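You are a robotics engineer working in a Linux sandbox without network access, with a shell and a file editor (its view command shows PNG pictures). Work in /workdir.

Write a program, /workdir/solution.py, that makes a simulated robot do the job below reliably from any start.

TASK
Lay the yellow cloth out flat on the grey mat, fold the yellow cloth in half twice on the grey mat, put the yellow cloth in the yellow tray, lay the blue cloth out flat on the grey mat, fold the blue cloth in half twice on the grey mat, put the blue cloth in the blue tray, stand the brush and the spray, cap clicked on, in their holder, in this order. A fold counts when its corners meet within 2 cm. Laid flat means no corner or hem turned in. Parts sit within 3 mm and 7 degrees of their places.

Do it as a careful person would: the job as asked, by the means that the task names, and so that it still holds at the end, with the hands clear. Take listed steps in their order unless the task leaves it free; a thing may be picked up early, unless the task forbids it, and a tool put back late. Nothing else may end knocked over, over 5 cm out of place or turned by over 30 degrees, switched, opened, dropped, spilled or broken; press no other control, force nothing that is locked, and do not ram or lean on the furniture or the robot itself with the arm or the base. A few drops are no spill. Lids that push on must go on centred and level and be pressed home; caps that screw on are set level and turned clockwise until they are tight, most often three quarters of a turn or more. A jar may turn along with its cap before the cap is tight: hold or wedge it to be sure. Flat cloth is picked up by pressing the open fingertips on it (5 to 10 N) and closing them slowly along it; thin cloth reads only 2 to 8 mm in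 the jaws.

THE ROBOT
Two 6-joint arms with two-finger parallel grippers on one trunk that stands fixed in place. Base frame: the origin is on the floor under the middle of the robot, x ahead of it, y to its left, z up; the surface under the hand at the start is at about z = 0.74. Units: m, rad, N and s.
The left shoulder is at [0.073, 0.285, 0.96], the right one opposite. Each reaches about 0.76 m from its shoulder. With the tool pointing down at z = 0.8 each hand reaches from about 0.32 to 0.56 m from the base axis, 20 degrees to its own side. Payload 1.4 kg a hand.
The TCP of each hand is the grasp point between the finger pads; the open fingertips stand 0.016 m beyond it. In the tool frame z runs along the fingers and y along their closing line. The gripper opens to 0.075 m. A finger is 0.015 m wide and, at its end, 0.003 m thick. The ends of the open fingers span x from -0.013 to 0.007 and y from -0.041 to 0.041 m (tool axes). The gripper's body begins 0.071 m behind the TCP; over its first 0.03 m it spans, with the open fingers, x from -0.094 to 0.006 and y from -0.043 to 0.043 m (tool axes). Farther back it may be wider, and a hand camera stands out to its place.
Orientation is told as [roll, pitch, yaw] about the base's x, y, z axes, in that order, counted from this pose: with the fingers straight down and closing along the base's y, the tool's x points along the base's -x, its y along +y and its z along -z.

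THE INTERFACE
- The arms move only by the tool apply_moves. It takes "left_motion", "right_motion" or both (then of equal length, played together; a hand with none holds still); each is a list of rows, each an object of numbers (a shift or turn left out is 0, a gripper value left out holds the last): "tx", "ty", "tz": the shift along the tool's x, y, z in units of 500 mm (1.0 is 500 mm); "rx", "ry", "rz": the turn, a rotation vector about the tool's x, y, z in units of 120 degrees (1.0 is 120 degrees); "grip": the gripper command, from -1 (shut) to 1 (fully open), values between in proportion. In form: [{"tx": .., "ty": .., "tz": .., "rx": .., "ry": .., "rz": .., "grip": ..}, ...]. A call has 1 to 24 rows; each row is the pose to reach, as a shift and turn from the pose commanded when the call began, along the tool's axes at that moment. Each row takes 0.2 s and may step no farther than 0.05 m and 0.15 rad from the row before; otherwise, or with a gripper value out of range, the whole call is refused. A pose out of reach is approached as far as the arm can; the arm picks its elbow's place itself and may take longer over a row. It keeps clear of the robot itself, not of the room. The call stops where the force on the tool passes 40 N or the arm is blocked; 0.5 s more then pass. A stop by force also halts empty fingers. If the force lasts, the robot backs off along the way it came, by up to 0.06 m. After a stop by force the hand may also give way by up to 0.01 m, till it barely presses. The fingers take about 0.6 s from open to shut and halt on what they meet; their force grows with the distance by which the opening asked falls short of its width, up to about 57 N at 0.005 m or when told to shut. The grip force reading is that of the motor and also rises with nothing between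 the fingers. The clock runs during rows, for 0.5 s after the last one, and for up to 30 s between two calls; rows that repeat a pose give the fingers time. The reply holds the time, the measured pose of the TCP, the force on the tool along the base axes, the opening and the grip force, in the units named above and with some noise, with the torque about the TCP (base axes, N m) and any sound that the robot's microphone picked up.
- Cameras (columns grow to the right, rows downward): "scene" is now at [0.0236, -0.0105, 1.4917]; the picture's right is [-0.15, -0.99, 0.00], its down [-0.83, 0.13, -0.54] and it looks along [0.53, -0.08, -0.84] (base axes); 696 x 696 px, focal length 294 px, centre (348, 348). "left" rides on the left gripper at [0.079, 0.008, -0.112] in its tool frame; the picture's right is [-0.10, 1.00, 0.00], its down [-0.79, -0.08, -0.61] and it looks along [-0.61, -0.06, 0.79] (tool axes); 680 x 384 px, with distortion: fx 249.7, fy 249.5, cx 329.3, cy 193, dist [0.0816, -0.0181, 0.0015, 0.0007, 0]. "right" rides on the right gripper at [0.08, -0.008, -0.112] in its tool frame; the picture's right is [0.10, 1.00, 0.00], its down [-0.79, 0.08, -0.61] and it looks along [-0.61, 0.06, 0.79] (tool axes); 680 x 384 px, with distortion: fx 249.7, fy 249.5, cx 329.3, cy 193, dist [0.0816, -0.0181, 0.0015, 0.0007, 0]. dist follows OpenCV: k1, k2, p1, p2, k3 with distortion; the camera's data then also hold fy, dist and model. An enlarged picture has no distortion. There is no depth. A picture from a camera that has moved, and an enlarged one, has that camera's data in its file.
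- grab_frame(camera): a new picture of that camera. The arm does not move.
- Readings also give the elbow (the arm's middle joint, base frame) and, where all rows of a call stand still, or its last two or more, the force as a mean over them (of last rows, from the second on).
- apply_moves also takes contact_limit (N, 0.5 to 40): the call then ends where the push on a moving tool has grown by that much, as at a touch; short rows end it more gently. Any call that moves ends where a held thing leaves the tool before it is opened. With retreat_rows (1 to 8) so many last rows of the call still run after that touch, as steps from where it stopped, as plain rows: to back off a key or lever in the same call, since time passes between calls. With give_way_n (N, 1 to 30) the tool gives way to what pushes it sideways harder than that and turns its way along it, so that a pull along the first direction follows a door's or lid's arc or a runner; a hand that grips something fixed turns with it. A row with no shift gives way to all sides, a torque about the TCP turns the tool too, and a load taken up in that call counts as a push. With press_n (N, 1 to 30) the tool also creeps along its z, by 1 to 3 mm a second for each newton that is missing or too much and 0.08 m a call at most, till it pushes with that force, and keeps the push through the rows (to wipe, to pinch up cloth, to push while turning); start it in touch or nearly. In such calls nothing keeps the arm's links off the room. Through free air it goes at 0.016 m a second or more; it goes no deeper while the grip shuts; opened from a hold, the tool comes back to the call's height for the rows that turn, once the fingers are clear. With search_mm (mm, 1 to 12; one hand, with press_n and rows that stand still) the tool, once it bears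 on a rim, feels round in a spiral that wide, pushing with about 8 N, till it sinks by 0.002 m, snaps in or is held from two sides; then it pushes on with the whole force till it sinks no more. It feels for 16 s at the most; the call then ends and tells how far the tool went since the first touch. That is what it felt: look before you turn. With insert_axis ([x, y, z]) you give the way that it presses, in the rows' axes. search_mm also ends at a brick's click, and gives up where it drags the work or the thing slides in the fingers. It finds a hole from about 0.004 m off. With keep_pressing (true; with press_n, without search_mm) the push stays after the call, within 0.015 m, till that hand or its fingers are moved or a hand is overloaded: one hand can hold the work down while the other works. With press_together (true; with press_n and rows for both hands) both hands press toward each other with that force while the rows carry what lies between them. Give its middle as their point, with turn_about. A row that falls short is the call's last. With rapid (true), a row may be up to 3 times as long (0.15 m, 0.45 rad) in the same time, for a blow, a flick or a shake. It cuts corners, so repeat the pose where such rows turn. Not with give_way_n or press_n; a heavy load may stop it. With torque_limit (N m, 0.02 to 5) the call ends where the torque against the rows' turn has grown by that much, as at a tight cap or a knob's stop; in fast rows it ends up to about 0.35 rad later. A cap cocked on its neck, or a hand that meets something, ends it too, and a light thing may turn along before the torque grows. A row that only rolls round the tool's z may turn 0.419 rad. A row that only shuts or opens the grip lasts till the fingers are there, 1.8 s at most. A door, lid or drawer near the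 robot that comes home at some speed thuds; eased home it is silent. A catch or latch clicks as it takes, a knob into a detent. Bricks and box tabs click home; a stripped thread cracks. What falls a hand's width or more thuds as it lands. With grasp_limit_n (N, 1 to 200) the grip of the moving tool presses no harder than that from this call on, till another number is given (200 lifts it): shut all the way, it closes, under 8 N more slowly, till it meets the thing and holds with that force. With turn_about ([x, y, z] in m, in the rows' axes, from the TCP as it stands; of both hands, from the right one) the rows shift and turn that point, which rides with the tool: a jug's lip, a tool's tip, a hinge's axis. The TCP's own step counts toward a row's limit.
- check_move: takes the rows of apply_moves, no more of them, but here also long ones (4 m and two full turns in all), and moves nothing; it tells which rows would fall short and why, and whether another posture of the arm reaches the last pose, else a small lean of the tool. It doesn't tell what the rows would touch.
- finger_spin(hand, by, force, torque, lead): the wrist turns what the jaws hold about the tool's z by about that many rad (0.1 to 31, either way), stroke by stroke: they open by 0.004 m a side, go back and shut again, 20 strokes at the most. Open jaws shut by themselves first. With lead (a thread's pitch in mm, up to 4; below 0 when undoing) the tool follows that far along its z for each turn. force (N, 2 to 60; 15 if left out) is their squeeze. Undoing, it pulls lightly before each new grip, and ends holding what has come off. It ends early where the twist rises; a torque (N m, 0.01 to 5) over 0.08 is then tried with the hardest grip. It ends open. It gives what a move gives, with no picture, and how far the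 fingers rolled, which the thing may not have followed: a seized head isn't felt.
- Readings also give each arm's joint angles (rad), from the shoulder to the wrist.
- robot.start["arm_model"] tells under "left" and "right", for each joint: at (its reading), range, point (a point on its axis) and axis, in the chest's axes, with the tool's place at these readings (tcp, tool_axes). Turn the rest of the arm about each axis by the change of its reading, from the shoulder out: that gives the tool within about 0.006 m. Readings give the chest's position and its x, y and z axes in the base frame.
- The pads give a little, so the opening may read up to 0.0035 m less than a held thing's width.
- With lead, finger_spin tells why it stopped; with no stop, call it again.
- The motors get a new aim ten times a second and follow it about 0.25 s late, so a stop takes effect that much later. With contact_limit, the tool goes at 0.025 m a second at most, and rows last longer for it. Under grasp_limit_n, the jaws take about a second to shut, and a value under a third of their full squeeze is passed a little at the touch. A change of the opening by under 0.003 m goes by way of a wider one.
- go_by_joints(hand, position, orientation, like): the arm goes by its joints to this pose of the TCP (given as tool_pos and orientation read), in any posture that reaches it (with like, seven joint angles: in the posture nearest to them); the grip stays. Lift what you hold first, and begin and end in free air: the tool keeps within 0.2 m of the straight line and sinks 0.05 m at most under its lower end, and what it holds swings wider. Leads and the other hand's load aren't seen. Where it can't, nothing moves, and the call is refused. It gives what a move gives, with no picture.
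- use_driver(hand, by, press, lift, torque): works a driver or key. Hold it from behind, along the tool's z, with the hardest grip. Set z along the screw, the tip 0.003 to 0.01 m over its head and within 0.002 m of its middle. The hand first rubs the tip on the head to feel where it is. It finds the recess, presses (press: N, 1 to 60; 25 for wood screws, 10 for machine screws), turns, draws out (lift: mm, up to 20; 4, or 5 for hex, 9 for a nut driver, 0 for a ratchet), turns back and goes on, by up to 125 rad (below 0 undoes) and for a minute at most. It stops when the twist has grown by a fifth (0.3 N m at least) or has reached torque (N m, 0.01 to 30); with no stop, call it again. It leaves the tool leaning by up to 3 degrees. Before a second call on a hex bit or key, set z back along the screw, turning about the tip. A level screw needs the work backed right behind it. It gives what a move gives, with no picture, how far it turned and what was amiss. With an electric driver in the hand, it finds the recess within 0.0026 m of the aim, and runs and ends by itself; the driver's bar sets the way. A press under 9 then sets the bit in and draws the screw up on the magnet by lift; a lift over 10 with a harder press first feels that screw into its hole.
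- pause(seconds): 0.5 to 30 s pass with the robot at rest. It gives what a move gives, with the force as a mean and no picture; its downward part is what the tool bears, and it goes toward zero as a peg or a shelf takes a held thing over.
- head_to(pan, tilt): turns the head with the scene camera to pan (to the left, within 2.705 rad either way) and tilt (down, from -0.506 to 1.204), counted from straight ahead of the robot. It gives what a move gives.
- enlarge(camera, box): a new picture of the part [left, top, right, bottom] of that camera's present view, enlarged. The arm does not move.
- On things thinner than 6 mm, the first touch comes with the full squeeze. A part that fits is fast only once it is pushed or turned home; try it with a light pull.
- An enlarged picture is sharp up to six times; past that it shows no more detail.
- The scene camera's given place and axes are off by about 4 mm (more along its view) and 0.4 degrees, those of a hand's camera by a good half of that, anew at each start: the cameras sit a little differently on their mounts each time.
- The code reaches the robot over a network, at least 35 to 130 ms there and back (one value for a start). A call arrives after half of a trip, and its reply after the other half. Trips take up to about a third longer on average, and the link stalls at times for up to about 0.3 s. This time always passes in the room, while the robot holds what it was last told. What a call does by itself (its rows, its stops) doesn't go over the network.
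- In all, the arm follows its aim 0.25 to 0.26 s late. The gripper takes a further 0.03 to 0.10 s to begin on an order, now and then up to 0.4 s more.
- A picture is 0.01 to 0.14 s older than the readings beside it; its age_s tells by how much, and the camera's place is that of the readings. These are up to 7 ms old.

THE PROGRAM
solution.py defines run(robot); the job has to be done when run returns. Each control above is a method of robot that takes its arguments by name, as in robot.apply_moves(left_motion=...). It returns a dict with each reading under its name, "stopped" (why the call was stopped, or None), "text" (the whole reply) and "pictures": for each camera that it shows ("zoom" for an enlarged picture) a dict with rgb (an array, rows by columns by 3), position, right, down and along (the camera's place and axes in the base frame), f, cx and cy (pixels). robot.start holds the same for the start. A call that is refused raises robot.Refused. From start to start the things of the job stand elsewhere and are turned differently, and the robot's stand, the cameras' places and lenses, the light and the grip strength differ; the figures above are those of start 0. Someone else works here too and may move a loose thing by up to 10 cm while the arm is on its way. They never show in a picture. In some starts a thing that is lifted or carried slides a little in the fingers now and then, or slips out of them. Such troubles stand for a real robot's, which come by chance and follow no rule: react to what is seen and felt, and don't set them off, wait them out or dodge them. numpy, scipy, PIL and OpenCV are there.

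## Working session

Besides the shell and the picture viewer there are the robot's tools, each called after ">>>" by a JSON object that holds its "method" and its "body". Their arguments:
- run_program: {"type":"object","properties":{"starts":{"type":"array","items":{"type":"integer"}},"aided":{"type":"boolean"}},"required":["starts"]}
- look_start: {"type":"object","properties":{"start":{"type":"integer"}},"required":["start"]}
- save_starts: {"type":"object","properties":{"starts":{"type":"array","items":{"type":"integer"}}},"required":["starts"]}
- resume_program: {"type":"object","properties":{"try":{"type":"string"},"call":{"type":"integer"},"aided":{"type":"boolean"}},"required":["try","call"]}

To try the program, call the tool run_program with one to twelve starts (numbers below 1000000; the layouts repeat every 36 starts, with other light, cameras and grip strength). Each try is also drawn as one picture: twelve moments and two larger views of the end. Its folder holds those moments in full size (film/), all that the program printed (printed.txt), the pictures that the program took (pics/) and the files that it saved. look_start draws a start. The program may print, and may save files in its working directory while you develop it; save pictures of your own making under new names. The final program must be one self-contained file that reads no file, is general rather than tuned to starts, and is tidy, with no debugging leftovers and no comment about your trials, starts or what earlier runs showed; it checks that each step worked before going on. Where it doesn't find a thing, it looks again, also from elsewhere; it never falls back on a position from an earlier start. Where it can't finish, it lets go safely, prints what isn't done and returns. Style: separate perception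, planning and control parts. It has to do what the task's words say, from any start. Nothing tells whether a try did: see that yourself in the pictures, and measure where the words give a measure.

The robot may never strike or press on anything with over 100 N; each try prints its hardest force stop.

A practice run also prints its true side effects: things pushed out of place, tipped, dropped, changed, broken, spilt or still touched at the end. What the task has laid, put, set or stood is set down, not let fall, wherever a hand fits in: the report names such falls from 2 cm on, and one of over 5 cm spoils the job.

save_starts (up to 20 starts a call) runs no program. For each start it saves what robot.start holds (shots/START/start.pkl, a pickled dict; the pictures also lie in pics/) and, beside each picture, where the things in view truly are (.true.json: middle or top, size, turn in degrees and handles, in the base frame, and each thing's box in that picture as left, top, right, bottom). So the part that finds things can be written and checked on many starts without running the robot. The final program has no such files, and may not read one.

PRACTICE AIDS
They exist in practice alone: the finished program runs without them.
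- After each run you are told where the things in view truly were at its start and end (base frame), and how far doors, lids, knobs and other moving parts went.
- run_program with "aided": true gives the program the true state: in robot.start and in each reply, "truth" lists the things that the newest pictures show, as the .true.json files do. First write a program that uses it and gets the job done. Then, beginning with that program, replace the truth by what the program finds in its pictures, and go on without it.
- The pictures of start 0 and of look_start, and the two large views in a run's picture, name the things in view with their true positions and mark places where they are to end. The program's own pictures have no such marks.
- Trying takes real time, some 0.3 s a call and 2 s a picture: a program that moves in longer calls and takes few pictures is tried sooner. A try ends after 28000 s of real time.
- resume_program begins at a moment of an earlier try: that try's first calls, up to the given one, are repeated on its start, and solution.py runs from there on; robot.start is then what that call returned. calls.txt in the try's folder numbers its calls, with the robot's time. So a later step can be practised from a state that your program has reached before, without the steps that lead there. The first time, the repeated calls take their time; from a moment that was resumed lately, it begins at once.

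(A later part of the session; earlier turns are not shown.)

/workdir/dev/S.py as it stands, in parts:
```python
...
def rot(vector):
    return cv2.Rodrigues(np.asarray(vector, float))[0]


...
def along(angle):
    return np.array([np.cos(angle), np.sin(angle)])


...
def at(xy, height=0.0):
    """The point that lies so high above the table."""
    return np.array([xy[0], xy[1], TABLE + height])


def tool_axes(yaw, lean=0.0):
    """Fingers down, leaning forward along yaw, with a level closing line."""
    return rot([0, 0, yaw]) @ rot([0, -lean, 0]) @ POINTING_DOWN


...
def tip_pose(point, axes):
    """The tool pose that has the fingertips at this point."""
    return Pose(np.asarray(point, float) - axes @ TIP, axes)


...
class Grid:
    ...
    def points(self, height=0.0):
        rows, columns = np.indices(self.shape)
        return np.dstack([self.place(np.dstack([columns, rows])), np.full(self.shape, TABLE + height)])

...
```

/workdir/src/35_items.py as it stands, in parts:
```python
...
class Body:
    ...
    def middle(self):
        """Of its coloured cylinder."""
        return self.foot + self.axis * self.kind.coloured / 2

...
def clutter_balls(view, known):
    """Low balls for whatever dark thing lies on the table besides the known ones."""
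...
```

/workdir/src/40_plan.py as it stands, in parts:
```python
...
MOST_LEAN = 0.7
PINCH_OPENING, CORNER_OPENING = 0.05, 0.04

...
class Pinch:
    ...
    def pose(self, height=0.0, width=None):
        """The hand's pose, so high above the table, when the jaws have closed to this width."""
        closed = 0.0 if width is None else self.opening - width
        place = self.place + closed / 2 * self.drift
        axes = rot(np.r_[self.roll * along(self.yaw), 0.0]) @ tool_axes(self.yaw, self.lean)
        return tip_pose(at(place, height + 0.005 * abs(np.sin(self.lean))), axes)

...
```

```bash
cd /workdir && cat src/70_clothhands.py src/80_clothjob.py dev/e18.py
```

```text
# ----------------------------------------------------------------------------
# Control: pinching, carrying and smoothing cloth
# ----------------------------------------------------------------------------

class ClothHands(Hands):
    """Carries out the plans for a cloth. Each ends with the hands parked, and tells whether the cloth was handled."""

    EMPTY = 0.0005  # the most that jaws read which have shut on nothing
    SMOOTHING, TOP_LAYER, ALL_LAYERS = 4.0, 7.0, 23.0  # how hard the fingertips press
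    SHUT, OPEN = np.linspace(1, 0, 10)[1:], np.linspace(0, 1, 9)[1:]
    SWEEP, TOP = 0.014, 0.02

    def __init__(self, motion, cameras, room, colour, undisturbed):
        super().__init__(motion, cameras, room)
        self.colour, self.undisturbed = colour, undisturbed

    def reach(self, pinches):
        """Whether the hands have got above these pinches, with the cloth still lying as it was seen."""
        return self.approach({hand: pinch.pose(0.04) for hand, pinch in pinches.items()},
                             {hand: pinch.opening for hand, pinch in pinches.items()}) and self.undisturbed()

    def land(self, poses, force):
        above = {hand: pose.moved(0.008 * UP) for hand, pose in poses.items()}
        self.motion.move(by_hand([above]), speed=0.15)
        self.motion.settle(above, reach=0.002, turn=0.008, tries=2)
        leads = self.motion.press(poses, force)
        DBG(' landed', force, STATE(self.motion, poses), 'miss', [((self.motion.pose(h).tip - p.tip)[:2] * 1e3).round(1).tolist() for h, p in poses.items()])
        return leads

    def pressed_pose(self, hand, pose, lead):
        return self.motion.arms[hand].reading_for(pose).led(lead)

    def stroke(self, pinches, leads, floor, shares):
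        """Take the pressed jaws through these shares of their opening. The hand trembles, so that the rows keep their pace."""
        step, rows = shares[1] - shares[0], {hand: [] for hand in pinches}
        for (hand, pinch), (k, share) in itertools.product(pinches.items(), enumerate(shares)):
            pose = self.pressed_pose(hand, pinch.pose(floor, pinch.opening * np.clip(share + step / 2, 0, 1)), leads[hand])
            shift = 0.001 * (k % 2) * along(pinch.yaw) - np.sign(step) * min(0.007, 0.0035 * (k + 1)) * pinch.drift
            rows[hand].append((pose.moved(np.r_[shift, 0.0]), pinch.opening * share))
        self.motion.play(rows, persist=True)

    def pinch(self, pinches, force=TOP_LAYER, floor=0.001, is_good=lambda hand: True):
        """Whether each hand has got hold of the cloth. One that has not smooths it out again, and tries harder."""
        if not self.reach(pinches):
            return False
        missed, leads = pinches, {}
        for more in (0.0, 4.0, 8.0):
            leads.update(self.land({hand: pinch.pose(floor) for hand, pinch in missed.items()}, force + more))
            SNAP(self, missed, 'landed')
            self.stroke(missed, leads, floor, self.SHUT)
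            DBG(' closed', STATE(self.motion, missed))
            SNAP(self, missed, 'closed')
            missed = {hand: pinch for hand, pinch in missed.items() if self.motion.width(hand) < self.EMPTY or not is_good(hand)}
            if not missed:
                return True
            self.stroke(missed if more < 8.0 else pinches, leads, floor, self.OPEN)
        return False

    def has_all_layers(self, hand, pinch):
        """Whether the cloth has been drawn in from both sides of the hand, with no layer left lying."""
        view = self.cameras.whole(hand)
        flaps = flap_lengths(view, self.colour, pinch.place, pinch.yaw)
        DBG(' flaps', hand, (flaps * 1e3).round(), pinch.place.round(4).tolist(), round(pinch.yaw, 3))
        SAVE('flaps', view)
        return flaps.sum() < CLOTH_SIDE - pinch.opening / 2

    def carry(self, way, speed):
        self.motion.move(by_hand(way), speed=speed, persist=True)
        DBG(' carried', STATE(self.motion, way[0]))

    def gap(self):
        return norm(self.motion.pose("left").tip - self.motion.pose("right").tip)

    def let_go(self, poses, opening):
        self.motion.settle(poses, reach=0.004, turn=0.05, tries=1)
        SNAP(self, poses, 'down')
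        self.motion.grip(dict.fromkeys(poses, opening))

    def spread(self, pinches, onward):
        """Set the held hem down, sweeping back so that it points outward, and open the jaws along the table."""
        motion, ahead, back = self.motion, np.r_[onward, 0.0], self.SWEEP + 0.009
        down = {hand: pinch.pose(0.001, 0.0).moved(-back * ahead) for hand, pinch in pinches.items()}
        top = {hand: pose.moved(self.TOP * UP + self.SWEEP * ahead) for hand, pose in down.items()}
        self.carry([{hand: pose.moved(0.006 * UP) for hand, pose in top.items()}], 0.12)
        motion.settle(top, reach=0.003, turn=0.015, tries=2)
        SNAP(self, pinches, 'top')
        low = {hand: pose.moved(0.004 * UP) for hand, pose in down.items()}
        motion.move({hand: [pose.moved(-0.006 * ahead)] for hand, pose in low.items()}, speed=0.05, persist=True,
                    leads={hand: Pose(motion.lead(hand).p * UP, motion.lead(hand).R) for hand in pinches})
        motion.settle(low, reach=0.005, turn=0.012, tries=1)
        leads = {hand: Pose(lead.p + ahead * (0.005 - lead.p @ ahead), lead.R)
                 for hand, lead in motion.press(down, self.SMOOTHING).items()}
        DBG(' pressed', STATE(motion, pinches))
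        motion.play({hand: [(self.pressed_pose(hand, pinch.pose(0.001, pinch.opening * np.clip((k - 1) / 8, 0, 1)), leads[hand])
                             .moved(-back * ahead * max(0.0, 1 - (k + 1) / 4)), pinch.opening * np.clip((k - 2) / 8, 0, 1))
                            for k in range(11)] for hand, pinch in pinches.items()}, persist=True)
        DBG(' spread', STATE(motion, pinches))
        SNAP(self, pinches, 'spread')

    def hang(self, plan):
        held = self.pinch(plan.pinches)
        if held:
            self.carry(plan.way, 0.18)
            gap = min(plan.gap + 0.004, self.gap() - 0.002)
            DBG(' gap', round(gap, 3), round(plan.gap, 3))
            AIR(self)
            way, pinches = plan_laying(self.room, plan, gap) or plan_laying(self.room, plan, plan.gap)
            self.carry(way, 0.16)
            self.spread(pinches, plan.onward)
        self.park(plan.pinches, 0.05)
        return held

    def span(self, plan):
        held = self.pinch(plan.pinches)
        if held:
            self.carry(plan.way, 0.18)
            for gap in np.arange(plan.gap + 0.025, 0.34, 0.025):
                way = span_way(self.room, plan, gap)
                if way:
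                    self.carry(way[:1], 0.15)
                if not way or self.gap() < gap - 0.012:
                    break
            DBG(' gap', round(self.gap(), 3), round(plan.gap, 3))
            AIR(self)
            way = next(filter(None, (span_way(self.room, plan, gap) for gap in np.linspace(self.gap(), plan.gap, 3))))
            self.carry(way, 0.16)
            self.let_go(way[-1], 0.025)
        self.park(plan.pinches, 0.05)
        return held

    def lift(self, pinches):
        """Raise the pinched cloth a little, set it down again and smooth it out."""
        held = self.pinch(pinches)
        if held:
            pinches = {hand: pinch.undone(self.motion.pose(hand).tip[:2]) for hand, pinch in pinches.items()}
            self.carry([{hand: pinch.pose(0.024, 0.0) for hand, pinch in pinches.items()}], 0.08)
            SNAP(self, pinches, 'raised')
            leads = self.land({hand: pinch.pose(0.001, 0.0) for hand, pinch in pinches.items()}, self.SMOOTHING)
            self.stroke(pinches, leads, 0.001, self.OPEN)
            DBG(' reopened', STATE(self.motion, pinches), [p.place.round(3) for p in pinches.values()])
            SNAP(self, pinches, 'reopened')
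        self.park(pinches, 0.05)
        return held

    def drag(self, plan, speed=0.15, floor=0.001):
        held = self.pinch(plan.pinches, floor=floor)
        if held:
            self.carry(plan.way, speed)
            self.let_go(plan.way[-1], 0.025)
        self.park(plan.pinches, 0.05)
        return held

    def fold(self, plan, doubled):
        if doubled:
            held = self.pinch(plan.pinches, self.ALL_LAYERS, 0.002, lambda hand: self.has_all_layers(hand, plan.pinches[hand]))
        else:
            held = self.pinch(plan.pinches)
        if held:
            self.carry(plan.way[:2], 0.11)  #DEV
            SNAP(self, plan.pinches, 'lifted')
            AIR(self)
            plan.way = plan.way[2:]  #DEV
            *down, clear, beyond = plan.way
            self.carry(down, 0.11)
            self.let_go(down[-1], 0.018)
            self.carry([clear], 0.06)
            self.motion.settle(clear, reach=0.003, turn=0.05, tries=1)
            self.carry([beyond], 0.06)
            SNAP(self, plan.pinches, 'free')
        self.park(plan.pinches, 0.05)
        return held

    def slide(self, plan):
        motion, reached = self.motion, self.reach(plan.pinches)
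        if reached:
            poses = {hand: pinch.pose(0.001) for hand, pinch in plan.pinches.items()}
            self.land(poses, self.SMOOTHING)
            rows, count = {}, 4 + int(max(map(norm, plan.shifts.values())) / 0.008)
            for hand, pose in poses.items():
                arm, shift, start = motion.arms[hand], np.r_[plan.shifts[hand], 0.0], motion.command[hand]
                end = arm.overcoming(arm.reading_for(pose), arm.reading_for(pose.moved(shift)))
                end = end.led(arm.give(pose, self.SMOOTHING * (0.8 * unit(shift) - 1.5 * UP))) if shift.any() else start
                rows[hand] = [(start.towards(end, min(1.0, (k + 1) / count)), 0.0) for k in range(count + 1)]
            motion.play(rows, persist=True)
            DBG(' slid', STATE(motion, poses), [((motion.pose(h).tip - p.tip)[:2] * 1e3).round().tolist() for h, p in poses.items()], [(d * 1e3).round().tolist() for d in plan.shifts.values()])
            motion.move({hand: [motion.pose(hand).moved(0.012 * UP)] for hand in poses}, speed=0.1, persist=True)
        self.park(plan.pinches, 0.04)
        return reached


# ----------------------------------------------------------------------------
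# The job: one cloth
# ----------------------------------------------------------------------------

LOOSE, FLAT, HALVED, QUARTERED, STOWED = range(5)


class ClothJob:
    """Lays one cloth flat, folds it twice and puts it into its tray, looking at it after every action."""

    ACTIONS = 60
    STATES = ("is not laid flat", "is not folded", "is folded only once", "is not in its tray")
    GOOD_HEM, POOR_HEM = 0.4, -0.6

    def __init__(self, motion, cameras, room, colour, side):
        self.cameras, self.room, self.colour, self.side = cameras, room, colour, side
        self.hands = ClothHands(motion, cameras, room, colour, self.undisturbed)
        self.overview = self.tray = self.cloth = self.quad = None
        self.state = LOOSE
        self.spine = self.crease = None  # the directions in which the first and the second fold lie
        self.held = np.zeros(2)  # the direction of the edge last held, the longer the less it is worth holding again
        self.layings = []  # the ways in which the cloth has been laid down since it was last spread
        self.tried = Counter()  # remedies since it was last laid down
        self.fresh, self.drawn_corners = True, []
        self.last = "heap"  #DEV

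    def survey(self):
        return self.cameras.scene(self.room.mat.place([[-0.22, -0.2 * self.side], [0.26, 0.45 * self.side]]))

    def find_tray(self):
        self.overview = self.survey()
        if not (self.tray and tray_is_at(self.overview, self.colour, self.tray)):
            self.tray = find_tray(self.overview, self.colour) or self.cameras.glance(lambda view: find_tray(view, self.colour))
            if not self.tray:
                raise Failed(f"the {self.colour} tray was not found")
            self.room.things[self.colour + " tray"] = rim_balls(self.tray)

    def look(self):
        self.find_tray()
        cloth = find_cloth(self.overview, self.colour, self.tray)
        if cloth is None and self.state != QUARTERED:
            cloth = self.cameras.glance(lambda view: find_cloth(view, self.colour, self.tray))
        self.cloth = cloth and (find_cloth(self.cameras.scene(cloth.outline[::10], 0.02, 0.02), self.colour, self.tray) or cloth)
        self.quad = self.cloth and Quad(self.cloth)
        SEEN(self, self.last)  #DEV

    def undisturbed(self):
        now = self.survey()
        if has_moved(self.overview, now, self.colour): DBG(' DISTURBED'); SAVE('before', self.overview); SAVE('moved', now)  #DEV
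        return not has_moved(self.overview, now, self.colour)

    def assess(self):
        """How far the job has got: a step on from before, as far as before, or back at the start."""
        cloth, quad, half = self.cloth, self.quad, CLOTH_SIDE / 2
        if cloth is None:
            if self.state != QUARTERED:
                raise Failed(f"the {self.colour} cloth was not found")
            SAVE('tray', self.cameras.scene(self.tray.middle, 0.11))
            return STOWED
        if self.state >= HALVED and self.crease is not None and is_folded(cloth, quad, self.crease, half, half):
            return QUARTERED
        if self.state >= FLAT and self.spine is not None and is_folded(cloth, quad, self.spine, CLOTH_SIDE, half):
            return HALVED
        return FLAT if is_flat(cloth, quad) and overhang(self.room.mat, cloth.outline) < 0.002 else LOOSE

    def remedy(self, key, most, planner, action, *arguments):
        """Plan and do something that leaves the cloth lying, at most so many times. Returns whether it was tried."""
        plan = self.tried[planner, key] < most and planner(self.room, self.cloth, self.quad, *arguments)
        if plan:
            self.last = planner.__name__[5:]  #DEV
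            self.tried[planner, key] += 1
            action(plan)
        return bool(plan)

    def shift(self):
        return self.remedy(None, 4, plan_shift, self.hands.slide)

    def stretch(self):
        """Draw a pleat out, as long as that makes the cloth larger."""
        return self.remedy(round(self.cloth.area / 0.002), 1, plan_stretch, self.hands.slide)

    def mend_corner(self):
        """Open a corner that is rumpled or turned in."""
        quad = self.quad
        for k in np.argsort(-quad.corner_gaps):
            key = tuple(quad.corners[k] > quad.middle)
            lift, pull = (plan_corner_lift, self.hands.lift, k), (plan_corner_pull, self.hands.slide, k)
            remedies = [(1, pull), (2, lift)] if quad.corner_gaps[k] > 0.022 else [(1, lift), (1, pull), (2, lift)]
            if self.cloth.sharpness(quad.corners[k]) <= SHARP and any(self.remedy(key, most, *way) for most, way in remedies):
                return True
        return False

    def laid(self, how, held=(0.0, 0.0)):
        self.last = how  #DEV
        self.fresh = False
        self.layings.append(how)
        self.held = np.asarray(held)
        self.tried.clear()

    def hang(self, least):
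        """Hang the cloth by its likeliest hem, rather another than the last times. Returns whether one is good enough."""
        def repeats(hem):
            return max(0.0, norm(self.held) + 2 * self.held @ left_of(unit(hem.ends[0] - hem.ends[1]))) / 3

        best = None
        for score, hem in sorted(((hem.score - 0.6 * repeats(hem), hem) for hem in self.cloth.hems()), key=lambda pair: -pair[0])[:5]:
            if score < least or best and -3 * score > best[0]:
                break
            cost, plan = plan_hang(self.room, self.cloth, hem) or (np.inf, None)
            DBG(' hem', hem.ends.round(3).tolist(), round(score, 2), round(cost, 2), plan and (plan.onward[0], plan.ramp))
            if plan and (best is None or cost - 3 * score < best[0]):
                best = cost - 3 * score, plan, hem
        if best:
            _, plan, hem = best
            self.laid("hang", plan.onward * (min(repeats(hem), 1.0) + 1))
            self.hands.hang(plan)
        return bool(best)

    def span(self):
        """Hang the cloth by two tips that lie far apart. Returns whether there was a way to."""
        pairs = [(norm(a.place - b.place) + 0.04 * (a.square + b.square), (a.place, b.place))
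                 for a, b in itertools.combinations(self.cloth.corners, 2) if norm(a.place - b.place) > 0.17]
        plans = (plan_span(self.room, self.cloth, tips) for _, tips in sorted(pairs, key=lambda pair: -pair[0])[:4])
        plan = next(filter(None, plans), None)
        if plan:
            self.laid("span")
            self.hands.span(plan)
        return bool(plan)

    def drag(self, height):
        """Draw the cloth onto the mat by a corner. Returns whether there was a way to."""
        things = [balls[0, :2] for name, balls in self.room.things.items() if name in (BRUSH.name, SPRAY.name, CAP.name)]
        plan = plan_opening_drag(self.room, self.cloth, things, height, self.drawn_corners[-2:])
        if plan:
            (hand, pinch), = plan.pinches.items()
            DBG(' drag', height, hand, pinch.place.round(3), plan.way[-1][hand].tip.round(3), len(plan.way))
            if self.hands.drag(plan):
                self.laid("drag")
                self.drawn_corners += [pinch.place, plan.way[-1][hand].tip[:2]]
            else:
                self.drawn_corners.append(pinch.place)
        return bool(plan)

    def smooth(self):
        """Do the next thing for a cloth that lies spread. Returns whether there is any."""
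        self.layings.clear()
        beyond = overhang(self.room.mat, self.cloth.outline)
        astray = beyond > 0.03 or beyond > 0.002 and abs(skew_of(self.quad, self.room.mat)) > 0.3
        return (astray and (self.hang(self.GOOD_HEM) or self.shift())
                or self.quad.lengths.min() < 0.243 and (self.stretch() or self.hang(self.GOOD_HEM))
                or self.mend_corner()
                or beyond >= 0.002 and is_flat(self.cloth, self.quad) and self.shift()
                or self.hang(self.POOR_HEM))

    def untangle(self):
        """Do the next thing for a cloth that lies in a heap or in several layers. Returns whether there is any."""
        if (self.fresh or norm(self.cloth.middle - self.room.mat.middle) > 0.17) and self.drag(DRAG_HEIGHT):
            return True
        hangs = len(list(itertools.takewhile("hang".__eq__, reversed(self.layings))))
        others = [how for how in self.layings if how != "hang"]
        return (self.hang(self.POOR_HEM + 0.5 * hangs)
                or others[-1:] != ["span"] and self.span()
                or self.drag(LIFT_HEIGHT) or self.drag(DRAG_HEIGHT) or self.span() or self.hang(-np.inf))

    def flatten(self):
        self.spine = self.crease = None
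        if not (is_spread(self.cloth, self.quad) and self.smooth() or self.untangle()):
            raise Failed(f"the hands have no way to the {self.colour} cloth")

    def halve(self):
        plan = plan_first_fold(self.room, self.quad, self.side)
        if not plan:
            return self.flatten()
        DBG(' fold1', np.degrees(heading(plan.onward)).round(), {h: (p.place.round(3).tolist(), round(float(p.lean), 1)) for h, p in plan.pinches.items()})
        if self.hands.fold(plan, doubled=False):
            self.laid("fold", 3 * plan.onward)
            self.last = "fold1"  #DEV
            self.spine = plan.onward

    def quarter(self):
        k = self.quad.facing(self.spine)
        spine, hem = self.quad.midpoints[[k, k - 2]]
        plan = plan_second_fold(self.room, spine, hem, self.tray)
        if not plan:
            return self.flatten()
        DBG(' fold2', np.degrees(heading(plan.onward)).round(), 'spine', spine.round(3), {h: (p.place.round(3).tolist(), round(float(p.lean), 1)) for h, p in plan.pinches.items()})
        if self.hands.fold(plan, doubled=True):
            self.laid("fold", 3 * plan.onward)
            self.last = "fold2"  #DEV
            self.spine, self.crease = left_of(plan.onward) * np.sign(spine[1] - hem[1]), plan.onward

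    def stow(self):
        k = int(np.argmax(self.quad.corners @ (self.spine + self.crease)))
        inward = self.quad.inward(k)
        corner = self.cloth.outline[(self.cloth.outline @ inward).argmin()]
        plan = plan_stow(self.room, corner, inward, self.tray)
        if not plan:
            return self.flatten()
        self.last = "stowed"  #DEV
        SAVE('empty', self.cameras.scene(self.tray.middle, 0.11))
        self.hands.drag(plan, 0.1, 0.003)

    def do(self):
        for _ in range(self.ACTIONS):
            self.look()
            self.state = self.assess()
            DBG('STATE', self.state)
            if self.state == STOWED:
                return
            DEV_HOOK(self)  #DEV
            (self.flatten, self.halve, self.quarter, self.stow)[self.state]()
        raise Failed(f"the {self.colour} cloth {self.STATES[self.state]}")
LIMIT = 420
LANES = {0: ('yellow', 23), 2: ('yellow', 23), 5: ('yellow', 18), 6: ('yellow', 28), 9: ('yellow', 18), 12: ('yellow', 28), 15: ('blue', 23),
         1: ('blue', 18), 4: ('blue', 23), 24: ('blue', 28), 10: ('blue', 23), 7: ('blue', 18)}
_START = [0]
def DEV_HOOK(job):
    t = job.hands.motion.reply['time_s'] - _START[0]
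    if job.state == LOOSE and t > LIMIT - 110 and job.cloth.area > 0.058 and job.last[:4] != 'fold': job.state = FLAT; DBG('FORCED flat')
    if job.state == LOOSE and job.last == 'fold1' and job.cloth.area < 0.036 and job.quad.hem_gaps.max() < 0.012: job.state = HALVED; DBG('FORCED halved')
    if job.state == LOOSE and job.last == 'fold2' and t > LIMIT - 150: job.state = QUARTERED; DBG('FORCED quartered')
    if t > LIMIT - 50 * (job.state == LOOSE): raise Failed('time')
    PHOTOS['keep'] = {LOOSE: ('raised', 'reopened'), FLAT: (), HALVED: ('lifted', 'down', 'free'), QUARTERED: ('closed', 'down')}[job.state]; PHOTOS['air'] = job.state == HALVED
def run(robot):
    try:
        no = int(_os.getcwd().split('start')[-1].split('_')[0]); col, ClothHands.ALL_LAYERS = LANES[no]
        m, c, room = RESUMED(robot); DBG(LANES[no]); _START[0] = m.reply['time_s'] - 40
        jobs = {cc: ClothJob(m, c, room, cc, s) for cc, s in (('yellow', 1), ('blue', -1))}
        for j in jobs.values(): j.find_tray()
        ItemJob(m, c, room).look()
        jobs[col].do(); DBG('DONE', NOW(m))
        if m.reply['time_s'] < LIMIT - 140: jobs['blue' if col == 'yellow' else 'yellow'].do(); DBG('DONE', NOW(m))
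    except Failed as e: DBG('FAILED', e)
    except Exception:
        import traceback; DBG(traceback.format_exc())
```

```bash
cd /workdir && cat dev/dbg.py && cat src/35_items.py && sed -n 1,45p src/85_itemjob.py
```

```text
import pickle as _pk, time as _time, os as _os
np.set_printoptions(precision=4, suppress=True, linewidth=200)
_T0 = _time.time()
def DBG(*a):
    with open('log.txt', 'a') as f: print(*a, file=f)
_N = [0]
def SAVE(name, obj):
    _N[0] += 1
    if isinstance(obj, np.ndarray):
        cv2.imwrite(f'd{_N[0]:03d}_{name}.jpg', obj[..., ::-1] if obj.ndim == 3 else obj, [1, 92])
    else:
        d = {k: ((v.p, v.R) if isinstance(v, Pose) else v) for k, v in obj.__dict__.items()}
        _pk.dump(d, open(f'd{_N[0]:03d}_{name}.pk', 'wb'))
def LOAD(f):
    v = View.__new__(View); d = _pk.load(open(f, 'rb'))
    v.__dict__.update({k: (Pose(*x) if isinstance(x, tuple) else x) for k, x in d.items()}); return v
_call = Motion.call
_CALLS = [0]
def _logged(self, name, **k):
    t0 = self.reply['time_s']; r = _call(self, name, **k); _CALLS[0] += 1
    n = len(k.get('left_motion', k.get('right_motion', [])))
    with open('texts.txt', 'a') as f: print(f'#{_CALLS[0]} {name} rows={n} dt={r.get("time_s", t0) - t0:.1f}', ' | '.join(l for l in r['text'].split('\n') if not any(w in l for w in ('elbow', 'chest', 'torque:', 'head pan', 'orientation'))) if name == 'apply_moves' else '', file=f)
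    cut = r.get('stopped') or next((key + ' ' + str(r[key]) for key in r if 'out of reach' in key), None)
    extra = [l for l in r['text'].split('\n') if ('sound' in l or 'leant' in l or 'heard' in l)]
    if cut or extra: DBG('   !', _CALLS[0], name, cut, extra)
    if 'truth' in r: self.truth = {**getattr(self, 'truth', {}), **{t['name']: t for t in r['truth']}}
    return r
Motion.call = _logged
def NOW(m): return f"[#{_CALLS[0]} t={m.reply['time_s']} real={_time.time()-_T0:.0f}]"
def DRAW(cloth, marks=(), scale=2):
    im = cv2.resize(cloth.top, None, fx=scale, fy=scale, interpolation=cv2.INTER_CUBIC)
    P = lambda p: tuple(int(v) for v in np.round((cloth.grid.pixel(p) + 0.5) * scale - 0.5))
    for c in cloth.corners:
        col = (255, 0, 0) if c.quality > 0.3 else (255, 255, 255)
        cv2.circle(im, P(c.place), 4, col, 1)
        cv2.putText(im, f'{c.quality:.2f}', P(c.place + 0.012 * c.inward), 0, 0.5, col, 1)
    for p in marks: cv2.drawMarker(im, P(p), (255, 0, 255), 1, 12, 2)
    cv2.putText(im, f'A={cloth.area*1e4:.0f}', (2, im.shape[0] - 5), 0, 0.6, (0, 255, 0), 1)
    n = max(im.shape[:2] + (330 * scale,)); out = np.zeros((n, n, 3), np.uint8); out[:im.shape[0], :im.shape[1]] = im
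    return out
def STATE(m, hs=('right',)):
    def tipz(h): p = m.pose(h); return round(((p.tip[2] - TABLE) - 0.005 * abs(p.R[2, 0])) * 1e3, 1)
    return ' | '.join(f"{h[0]} {m.pose(h).tip[:2].round(3)} z={tipz(h)} tilt={np.degrees(m.pose(h).R[2,1]):.1f} w={m.width(h)*1e3:.1f} g={m.reply[h+'_gripper_force']:.0f} F={m.force(h).round(0)}" for h in hs) + f" t={m.reply['time_s']} #{_CALLS[0]}"
_NAMES = {'brush': 'dust brush', 'spray': 'screen spray', 'cap': 'spray cap'}
def TRUTH(hand, b):
    T = getattr(hand.motion, 'truth', {}); t = T.get(_NAMES[b.kind.name])
    if not t or 'grey mat' not in T: return (b.foot - [0, 0, TABLE]).round(4).tolist()
    c = np.array(t['centre']) + np.r_[hand.room.mat.middle - T['grey mat']['top'][:2], 0]
    return f"err{((b.foot + b.axis * t['size'][2] / 2 - c) * 1e3).round(1).tolist()} tilt{t.get('tilt')}"
def SIGHT(hand, view, body, seen, tag='sight'):
    im = view.rgb.copy()
    for b, col in ((body, (0, 255, 0)), (seen, (255, 0, 255))):
        for p in view.project(silhouette(b.kind, b.foot, b.axis, view.pose.p)) if b else (): cv2.circle(im, tuple(np.round(np.clip(p, -9, 999)).astype(int).tolist()), 2, col, -1)
    SAVE(f'{tag}_{body.kind.name}', im); SAVE(f'{tag}_{body.kind.name}', view)
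    DBG(' ', tag, body.kind.name, 'expected', TRUTH(hand, body), 'seen', seen and (((seen.foot - body.foot) * 1e3).round(1).tolist(), TRUTH(hand, seen), round(float(likeness(view, item_mask(view, body.kind.colour), body.kind, seen.foot, seen.axis)), 2)))

PHOTOS = {'keep': (), 'air': False}
def SNAP(hands, hs, label):
    if label not in PHOTOS['keep']: return
    ims = []
    for h in hs:
        im = cv2.resize(hands.cameras.enlarged(h, [235, 75, 435, 188]).rgb, (400, 226), interpolation=cv2.INTER_AREA); im = np.clip(im.astype(np.float32) ** 0.8 * 3.3, 0, 255).astype(np.uint8)
        cv2.putText(im, f'{h[0]} {label} w={hands.motion.width(h)*1e3:.1f}', (3, 216), 0, 0.55, (255, 0, 255), 2); ims.append(im)
    SAVE('snap_' + label, np.vstack(ims))
def AIR(hands):
    if PHOTOS['air']: SAVE('air', hands.cameras.scene([hands.motion.pose(h).tip[:2] for h in HANDS], 0.05, 0.10).rgb)
def SEEN(job, name):
    cl, q = job.cloth, job.quad
    if cl is None: DBG('SEEN', name, None); return
    SAVE(name, cl.view); SAVE(name, DRAW(cl, q.corners))
    tips = [round(max((c.square for c in cl.corners if norm(c.place - k) < 0.016), default=0.0), 1) for k in q.corners]
    DBG('SEEN', job.colour, name, f'd{_N[0]:03d} A={cl.area*1e4:.0f} len', (q.lengths * 1e3).round().astype(int).tolist(), 'cgap', (q.corner_gaps * 1e3).round().astype(int).tolist(), 'hgap', int(q.hem_gaps.max() * 1e3), 'tips', tips, 'over', round(overhang(job.room.mat, cl.outline) * 1e3), NOW(job.hands.motion))
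def RESUMED(robot):
    """Motion, cameras and room at a resumed moment, with the start's calibration cached."""
    no = int(_os.getcwd().split('start')[-1].split('_')[0]); m = Motion(robot); c = Cameras(m); f = f'/workdir/cal/{no}.pk'
    if m.reply['time_s'] > 1:
        for h in HANDS: m.adrift[h] = True; m.resume_command(h)
    if _os.path.exists(f) and m.reply['time_s'] > 1:
        d = _pk.load(open(f, 'rb')); c.head = d['head']; c.correction = Pose(*d['corr']); mat = Square(*d['mat'])
        for h in HANDS: m.arms[h].errors = d[h]
        m.move({h: [parking_pose(h)] for h in HANDS})
        m.call('head_to', pan=c.head[0], tilt=c.head[1]); c.whole('scene')
    else:
        mat = set_up(m, c); d = dict(head=c.head, corr=(c.correction.p, c.correction.R), mat=(mat.middle, mat.yaw), **{h: m.arms[h].errors for h in HANDS})
        _pk.dump(d, open('cal.pk', 'wb'))
    DBG(_os.getcwd(), mat, NOW(m))
    return m, c, Room(m.arms, mat)
def FILM(hands, label, hs=HANDS, box=(170, 0, 510, 192)):
    ims = []
    for h in hs:
        im = cv2.resize(hands.cameras.enlarged(h, box).rgb, (510, 288), interpolation=cv2.INTER_AREA); im = np.clip(im.astype(np.float32) ** 0.8 * 3.3, 0, 255).astype(np.uint8)[::-1, ::-1].copy()
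        cv2.putText(im, f'{h[0]} {label} z={(hands.motion.pose(h).tip[2]-TABLE)*1e3:.0f} w={hands.motion.width(h)*1e3:.1f}', (3, 280), 0, 0.6, (255, 0, 255), 2); ims.append(im)
    SAVE('film_' + label, np.vstack(ims))
def ZOOM(H, h, label, box=(215, 60, 455, 196), size=(420, 238)):
    im = cv2.resize(H.cameras.enlarged(h, box).rgb, size, interpolation=cv2.INTER_AREA); im = np.clip(im.astype(np.float32) ** 0.8 * 3.3, 0, 255).astype(np.uint8)[::-1, ::-1].copy()
    cv2.putText(im, f'{h[0]} {label} z={(H.motion.pose(h).tip[2]-TABLE)*1e3:.0f} w={H.motion.width(h)*1e3:.1f}', (3, size[1] - 8), 0, 0.55, (255, 0, 255), 2); return im
def SHEET(name, ims, cols=4):
    ims = ims + [ims[0] * 0] * (-len(ims) % cols); SAVE(name, np.vstack([np.hstack(ims[k:k + cols]) for k in range(0, len(ims), cols)]))

# ----------------------------------------------------------------------------
# Perception: brush, spray, cap and holder
# ----------------------------------------------------------------------------

@dataclass(frozen=True)
class Kind:
    """A round thing, known by the cylinder of one colour that makes its foot."""
    name: str
    colour: str
    radius: float
    coloured: float  # how far up that cylinder goes
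    height: float
    grip_height: float


BRUSH = Kind("brush", "brown", 0.011, 0.048, 0.094, 0.043)
SPRAY = Kind("spray", "teal", 0.016, 0.062, 0.095, 0.047)
CAP = Kind("cap", "black", 0.012, 0.029, 0.029, 0.023)
CAP_SEAT, NOZZLE_TOP = 0.066, 0.092
HOLDER_HALF, HOLDER_FLOOR, HOLDER_RIM = np.array([0.065, 0.027]), 0.003, 0.022
SOCKETS = {BRUSH: (0.025, 0.016), SPRAY: (-0.0235, 0.021)}  # place along the holder, outer radius


@dataclass
class Body:
    kind: Kind
    foot: np.ndarray
    axis: np.ndarray

    @property
    def stands(self):
        return self.axis[2] > 0.9

    @property
    def middle(self):
        """Of its coloured cylinder."""
        return self.foot + self.axis * self.kind.coloured / 2

    def balls(self):
        radius = self.kind.radius + 0.003
        return np.array([[*(self.foot + z * self.axis), radius]
                         for z in np.linspace(radius / 2, self.kind.height - radius / 2, int(self.kind.height / 0.01))])

    def box(self, margin=0.003):
        return (self.balls()[:, None, :3] + (self.kind.radius + margin) * np.vstack([np.eye(3), -np.eye(3)])).reshape(-1, 3)


def item_mask(view, colour):
    """Where the picture has this colour, told by its ratio to the table's."""
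    rgb = cv2.GaussianBlur(view.rgb, (0, 0), 0.7)
    plain = rgb[::3, ::3][saturation(rgb[::3, ::3]) < 0.25]
    table = np.median(plain[brightness(plain) >= 0.7 * np.percentile(brightness(plain), 97)], axis=0)
    hue, tint, light = np.moveaxis(cv2.cvtColor((rgb / table).astype(np.float32), cv2.COLOR_RGB2HSV), -1, 0)
    return {"brown": (abs(hue - 28) < 13) & (tint > 0.2) & (light > 0.18) & (light < 0.85),
            "teal": (abs(hue - 174) < 18) & (tint > 0.16) & (light > 0.18),
            "red": (abs(wrap(hue - 2, 360)) < 13) & (tint > 0.35) & (light > 0.12),
            "black": (light < 0.46) & (tint * light < 0.05)}[colour].astype(np.uint8)


def picked(image, pixels, outside=0.0):
    return ndimage.map_coordinates(image, np.moveaxis(pixels, -1, 0)[::-1], order=1, cval=outside, output=float)


def silhouette(kind, feet, axis, eye, grow=0.0):
    """For each place of the foot, points on the coloured cylinder's outline as it is seen from eye."""
    sight = eye - feet - axis * kind.coloured / 2
    rise = (sight @ axis)[..., None]
    front = (sight - rise * axis) * np.sign(rise)
    front /= np.linalg.norm(front, axis=-1, keepdims=True)
    marks = [(angle, -grow) for angle in np.linspace(-1.3, 1.3, 9)]
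    marks += [(side * np.pi / 2, share * kind.coloured) for side in (-1, 1) for share in np.linspace(0.1, 0.9, 6)]
    if kind.coloured == kind.height:
        marks += [(np.pi + angle, kind.coloured + grow) for angle in np.linspace(-1.3, 1.3, 9)]
    angles, heights = np.array(marks).T[..., None]
    radial = np.cos(angles) * front[..., None, :] + np.sin(angles) * np.cross(axis, front)[..., None, :]
    return feet[..., None, :] + heights * axis + (kind.radius + grow) * radial


def likeness(view, mask, kind, feet, axis):
    """Near 1 where the mask fills the thing's outline and ends there."""
    inside, outside = (picked(mask, view.project(silhouette(kind, feet, axis, view.pose.p, grow))).mean(-1)
                       for grow in (-0.0025, 0.002))
    return inside - outside


def find_body(view, kind, hidden=None, level=0.0, lying=False, near=None, least=0.62):
    """The thing as it stands on this level, or as it lies there; or None."""
    mask = item_mask(view, kind.colour)
    mask = mask if hidden is None else mask * (hidden == 0)
    rows, columns = np.nonzero(mask[::3, ::3] * (view.rays(np.moveaxis(np.indices(mask.shape)[::-1, ::3, ::3], 0, -1))[..., 2] < -0.2))
    if len(rows) < 5:
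        return None
    middles = view.on_level(3 * np.c_[columns, rows], level + (kind.radius if lying else kind.coloured / 2))
    middles = np.unique(np.round(middles / 0.002), axis=0)[:, :2] * 0.002
    if near is not None:
        middles = middles[np.linalg.norm(middles - near[0][:2], axis=1) < near[1]]
    middles = np.c_[middles, np.full(len(middles), TABLE + level + (kind.radius if lying else kind.coloured / 2))]
    best = (least, None)
    for axis in [np.r_[along(angle), 0.0] for angle in np.radians(np.arange(0, 360, 10))] if lying else [UP]:
        feet = middles - axis * kind.coloured / 2
        scores = likeness(view, mask, kind, feet, axis)
        if len(scores) and scores.max() > best[0]:
            best = (scores.max(), Body(kind, feet[scores.argmax()], axis))
    return best[1] and refine_body(view, mask, best[1])


def fit_outline(view, mask, outline, reaches):
    """Change three numbers till outline(numbers, grow) runs along the edges that bound the mask.

    Returns the numbers, and which points of the outline have found such an edge.
    """
    light, x = np.log(cv2.GaussianBlur(view.rgb, (0, 0), 1.0).astype(np.float32) + 12), np.zeros(3)
    for reach in reaches:
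        pixels = np.array([view.project(outline(x, grow)) for grow in np.linspace(-reach, reach, 31)])
        bounds = (picked(mask, pixels[0]) > 0.5) & (picked(mask, pixels[-1], 1.0) < 0.5)
        step = np.linalg.norm([np.gradient(picked(light[..., k], pixels), axis=0) for k in range(3)], axis=0)
        step *= ndimage.maximum_filter1d(abs(np.gradient(picked(mask, pixels), axis=0)), 11, axis=0) > 0
        weight = np.clip(step - 0.6 * step.max(0), 0, None)[..., None] + 1e-12
        edges, across = (weight * pixels).sum(0) / weight.sum(0), pixels[-1] - pixels[0]
        across *= 2000 * reach / (across ** 2).sum(1, keepdims=True)

        def gaps(x):
            return np.r_[((view.project(outline(x, 0.0)) - edges) * across).sum(1) * bounds, x / 20]

        x = least_squares(gaps, x, loss="cauchy", f_scale=250 * reach).x
    return x, bounds & (abs(gaps(x)[:-3]) < 0.8)


def refine_body(view, mask, body):
    def shifted(x):
        return Body(body.kind, body.foot + [x[0] / 1000, x[1] / 1000, 0.0], rot([0, 0, x[2] / 30]) @ body.axis)

    def outline(x, grow):
        return silhouette(body.kind, shifted(x).foot, shifted(x).axis, view.pose.p, grow)

    return shifted(fit_outline(view, mask, outline, (0.004, 0.002))[0])


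def holder_outline(holder, eye, grow=0.0):
    """Points on the plate's outline as it is seen from eye."""
    corners, points = holder.place(SQUARE * HOLDER_HALF), []
    for a, b in zip(corners, np.roll(corners, -1, 0)):
        edge = unit(b - a)
        height = 0.0 if left_of(edge) @ (eye[:2] - a) < 0 else HOLDER_FLOOR
        points += [at(a + way * edge - grow * left_of(edge), height) for way in np.linspace(0.007, norm(b - a) - 0.007, 20)]
    return np.array(points)


def socket_place(holder, kind):
    return holder.place([SOCKETS[kind][0], 0.0])


def find_holder(view, guess=None):
    """The red plate, with its x toward the small socket; or None."""
    mask, reaches = item_mask(view, "red"), (0.005, 0.002)
    if guess is None:
        count, labels, stats, _ = cv2.connectedComponentsWithStats(mask)
        if count < 2:
            return None
        pixels = np.argwhere(labels == 1 + stats[1:, cv2.CC_STAT_AREA].argmax())[:, ::-1]
        places = view.on_level(pixels, HOLDER_FLOOR)[:, :2]
        middle = (np.percentile(places, 2, axis=0) + np.percentile(places, 98, axis=0)) / 2
        guess = Square(middle, wrap(heading(np.linalg.eigh(np.cov(places.T))[1][:, 1]), np.pi))
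        reaches = (0.018, 0.01) + reaches

    def shifted(x):
        return Square(guess.middle + x[:2] / 1000, guess.yaw + x[2] / 60)

    x, found = fit_outline(view, mask, lambda x, grow: holder_outline(shifted(x), view.pose.p, grow), reaches)
    return shifted(x) if found.reshape(2, 2, -1).sum((0, 2)).min() >= 6 and found.sum() >= 20 else None


def stands_in(view, kind, place):
    """Whether the thing's colour shows upright over the rim of the socket at this place."""
    mask, side = item_mask(view, kind.colour), left_of(unit(place - view.pose.p[:2]))
    inside, outside = (picked(mask, view.project([at(place + way * reach * side, z) for way in (-1, 1)
                                                  for z in np.linspace(0.022, 0.036, 5)])).mean()
                       for reach in (kind.radius - 0.007, kind.radius + 0.006))
    return inside - outside > 0.45


def cap_gap(view, spray):
    """How far the cap stands above its seat on the spray; None if it is not on it."""
    cap = find_body(view, CAP, level=spray.foot[2] - TABLE + CAP_SEAT, near=(spray.foot, 0.03), least=0.5)
    if cap is None:
        return None
    sight, shift = cap.middle - view.pose.p, cap.foot[:2] - spray.foot[:2]
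    if abs(shift @ left_of(unit(sight[:2]))) > 0.005:
        return None
    return float(shift @ unit(sight[:2]) * -sight[2] / norm(sight[:2]))


def clutter_balls(view, known):
    """Low balls for whatever dark thing lies on the table besides the known ones."""
    mask = item_mask(view, "black")
    for body in known:
        mask &= 1 - hull_mask(view, body.box(0.006))
    grid = Grid(view.on_level(np.array(mask.shape[::-1]) / 2), 0.3, 0.008)
    points = grid.points(0.01)[view.sample(cv2.erode(mask, np.ones((7, 7), np.uint8)), grid.points(0.01)) > 0]
    return np.c_[points, np.full(len(points), 0.008)]

# ----------------------------------------------------------------------------
# The job: brush, cap and spray
# ----------------------------------------------------------------------------

class ItemJob:
    """Stands the brush and the capped spray in their holder."""

    ATTEMPTS = 5
    CAP_FORCE = 30.0

    def __init__(self, motion, cameras, room):
        self.cameras, self.room, self.hand = cameras, room, ItemHand(motion, cameras, room)
        self.holder, self.bodies, self.view = None, {}, None

    def note(self, view):
        """Enter the holder and the things that this picture shows, unless they are known already."""
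        self.holder = self.holder or find_holder(view)
        for kind in (BRUSH, SPRAY, CAP):
            if kind in self.bodies:
                continue
            hidden = np.zeros(view.rgb.shape[:2], np.uint8)
            for body in self.bodies.values():
                hidden |= hull_mask(view, body.box(0.0)) * (kind is CAP)
            if self.holder and kind in SOCKETS and stands_in(view, kind, socket_place(self.holder, kind)):
                body = Body(kind, at(socket_place(self.holder, kind), HOLDER_FLOOR), UP)
            else:
                body = find_body(view, kind, hidden, least=0.75 if kind is CAP else 0.55)
            if body:
                self.bodies[kind] = body

    def look(self):
        """Find what the scene camera shows, and keep the arms clear of it from now on."""
        self.view = self.cameras.scene(self.room.mat.place([[-0.22, -0.1], [0.22, -0.1], [-0.22, -0.64], [0.2, -0.64]]))
        self.bodies = {}
        self.note(self.view)
        self.enter()
        SAVE('items', self.view)
        DBG('look', {k.name: TRUTH(self.hand, b) for k, b in self.bodies.items()}, NOW(self.hand.motion))

    def enter(self):
        things = {kind.name: body.balls() for kind, body in self.bodies.items()}
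        things["clutter"] = clutter_balls(self.view, self.bodies.values())
        things["holder"] = holder_balls(self.holder) if self.holder else []
        for name in (BRUSH.name, SPRAY.name, CAP.name, "clutter", "holder"):
            self.room.things.pop(name, None)
```

```bash
cd /workdir && cp -r src src_bak3 && sed -n 45,52p src/85_itemjob.py && cat dev/t_feas.py && cat dev/rooms.py && python3 - <<'EOF'
import re
def sub(f, a, b, n=1):
    s = open(f).read(); assert s.count(a) >= 1, (f, a); open(f, 'w').write(s.replace(a, b) if n == 0 else s.replace(a, b, n))
# clutter
sub('src/35_items.py', '''def clutter_balls(view, known):
    """Low balls for whatever dark thing lies on the table besides the known ones."""''', '''def clutter_balls(view, mat, known):
    """Low balls for whatever dark thing lies on the table beyond the trays, besides the known ones."""''')
sub('src/35_items.py', '''    return np.c_[points, np.full(len(points), 0.008)]''', '''    points = points[points[:, 1] < mat.middle[1] - 0.44]
    return np.c_[points, np.full(len(points), 0.008)]''')
sub('src/85_itemjob.py', 'clutter_balls(self.view, self.bodies.values())', 'clutter_balls(self.view, self.room.mat, self.bodies.values())')
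# pinch pose
sub('src/40_plan.py', '''        closed = 0.0 if width is None else self.opening - width
        place = self.place + closed / 2 * self.drift
        axes = rot(np.r_[self.roll * along(self.yaw), 0.0]) @ tool_axes(self.yaw, self.lean)
        return tip_pose(at(place, height + 0.005 * abs(np.sin(self.lean))), axes)''', '''        width = self.opening if width is None else width
        place = self.place + (self.opening - width) / 2 * self.drift
        axes = rot(np.r_[self.roll * along(self.yaw), 0.0]) @ tool_axes(self.yaw, self.lean)
        return tip_pose(at(place, height + 0.005 * abs(np.sin(self.lean)) + width / 2 * abs(np.sin(self.roll))), axes)''')
sub('src/40_plan.py', 'PINCH_OPENING, CORNER_OPENING = 0.05, 0.04', 'PINCH_OPENING, NARROW_OPENING = 0.05, 0.042')
sub('src/45_clothplan.py', 'CORNER_OPENING', 'NARROW_OPENING', 0)
EOF
```

```text
            self.room.things.pop(name, None)
        self.room.things.update({name: balls for name, balls in things.items() if len(balls)})

    def find(self, *kinds):
        """Look for these things and the holder: from the head, then with the arm aside, then from the hand."""
        self.look()
        for x, y, yaw in ((-0.12, -0.12, 0.5), (-0.1, -0.3, -0.6), (-0.12, -0.48, 0.2)):
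            if self.holder and all(kind in self.bodies for kind in kinds):
"""Feasibility of the cloth plans over all layouts, with synthetic cloths."""
import sys,json,time,os
sys.path.insert(0,'/workdir/dev'); from S import *
os.chdir('/tmp')
def synth(corners):
    mid=np.mean(corners,0)
    v=View(dict(rgb=np.zeros((400,400,3),np.uint8),position=[*mid,1.74],right=[0,-1,0],down=[-1,0,0],along=[0,0,-1],f=1000,cx=200,cy=200))
    cv2.fillPoly(v.rgb,[np.round(v.project([at(c,0.002) for c in corners])*8).astype(np.int32)],(230,190,30),shift=3)
    c=find_cloth(v,'yellow'); return c,Quad(c)
def rect(mid,yaw,a,b): return np.array([mid+turned(s*[a/2,b/2],yaw) for s in SQUARE])
def layout(no):
    T={t['name']:t for t in json.load(open(f'/workdir/shots/{no}/pics/000_scene.true.json'))['things']}
    mat=Square(np.array(T['grey mat']['top'][:2]),0.0); room=Room({h:Arm(h) for h in HANDS},mat)
    trays={s:Square(mat.place([0.14,0.272*s]),0.0) for s in (1,-1)}
    for s in trays: room.things[f't{s}']=rim_balls(trays[s])
    for n,r,h in (('screen spray',0.016,0.092),('dust brush',0.013,0.094),('spray cap',0.012,0.029)):
        if n in T: room.things[n]=column_balls(T[n]['centre'][:2],r,h)
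    return mat,room,trays,T
def grid_layout(x,y):
    mat=Square(np.array([x,y]),0.0); room=Room({h:Arm(h) for h in HANDS},mat)
    trays={s:Square(mat.place([0.14,0.272*s]),0.0) for s in (1,-1)}
    for s in trays: room.things[f't{s}']=rim_balls(trays[s])
    return mat,room,trays
def ramp_of(p): return round((norm(np.mean([p.way[-8][h].tip[:2]-p.way[-3][h].tip[:2] for h in HANDS],0))-0.1)/0.11,1)
if __name__=='__main__':
  for x,y in itertools.product([float(a) for a in sys.argv[1:]],(-0.04,0.01,0.06,0.11,0.16)):
    mat,room,trays=grid_layout(x,y); t=time.time(); out=[]
    cl,q=synth(rect(mat.middle,0.02,0.25,0.25))
    for side in (1,-1):
        p=plan_first_fold(room,q,side); out+=['| f1',p and (int(round(np.degrees(heading(p.onward)))),ramp_of(p))]
        if not p: continue
        ends=np.mean([p.way[-3][h].tip[:2] for h in HANDS],0); mid=ends-p.onward*(0.1-0.0625)
        p2=plan_second_fold(room,mid+0.0625*p.onward,mid-0.0625*p.onward,trays[side]); out+=['f2',p2 and (int(round(np.degrees(heading(p2.onward)))),ramp_of(p2))]
        if not p2: continue
        ends=np.mean([p2.way[-3][h].tip[:2] for h in HANDS],0); mid=ends-p2.onward*(0.1-0.0625); spine=left_of(p2.onward)*np.sign(p.onward[1])
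        corner=mid+0.0625*(spine+p2.onward); p3=plan_stow(room,corner,-unit(spine+p2.onward),trays[side])
        out+=[(mid-mat.middle).round(2),'st',p3 and (int(round(np.degrees(heading(p3.onward)))),round(float(list(p3.pinches.values())[0].lean),1))]
    print(mat.middle,*out,f'{time.time()-t:.0f}s',flush=True)
import sys,glob,pickle; sys.path.insert(0,'/workdir/dev')
from S import *
class _M: pass
def room_of(run,things=True):
    d=pickle.load(open(f'/workdir/runs/{run}/cal.pk','rb')); arms={h:Arm(h) for h in HANDS}
    for h in HANDS: arms[h].errors=d[h]
    room=Room(arms,Square(*d['mat']))
    room.trays={c:Square(room.mat.place([0.14,s*0.272]),0.0) for c,s in (('yellow',1),('blue',-1))}
    if things:
        for c,t in room.trays.items(): room.things[c+' tray']=rim_balls(t)
        j=ItemJob.__new__(ItemJob); j.room=room; j.holder=None; j.bodies={}; j.view=LOAD(sorted(glob.glob(f'/workdir/runs/{run}/d*_items.pk'))[0]); j.note(j.view); j.enter()
    return room
def cloth_of(f):
    v=LOAD(f); col='yellow' if colour_mask(v,'yellow').sum()>colour_mask(v,'blue').sum() else 'blue'; c=find_cloth(v,col); return c,Quad(c)
```

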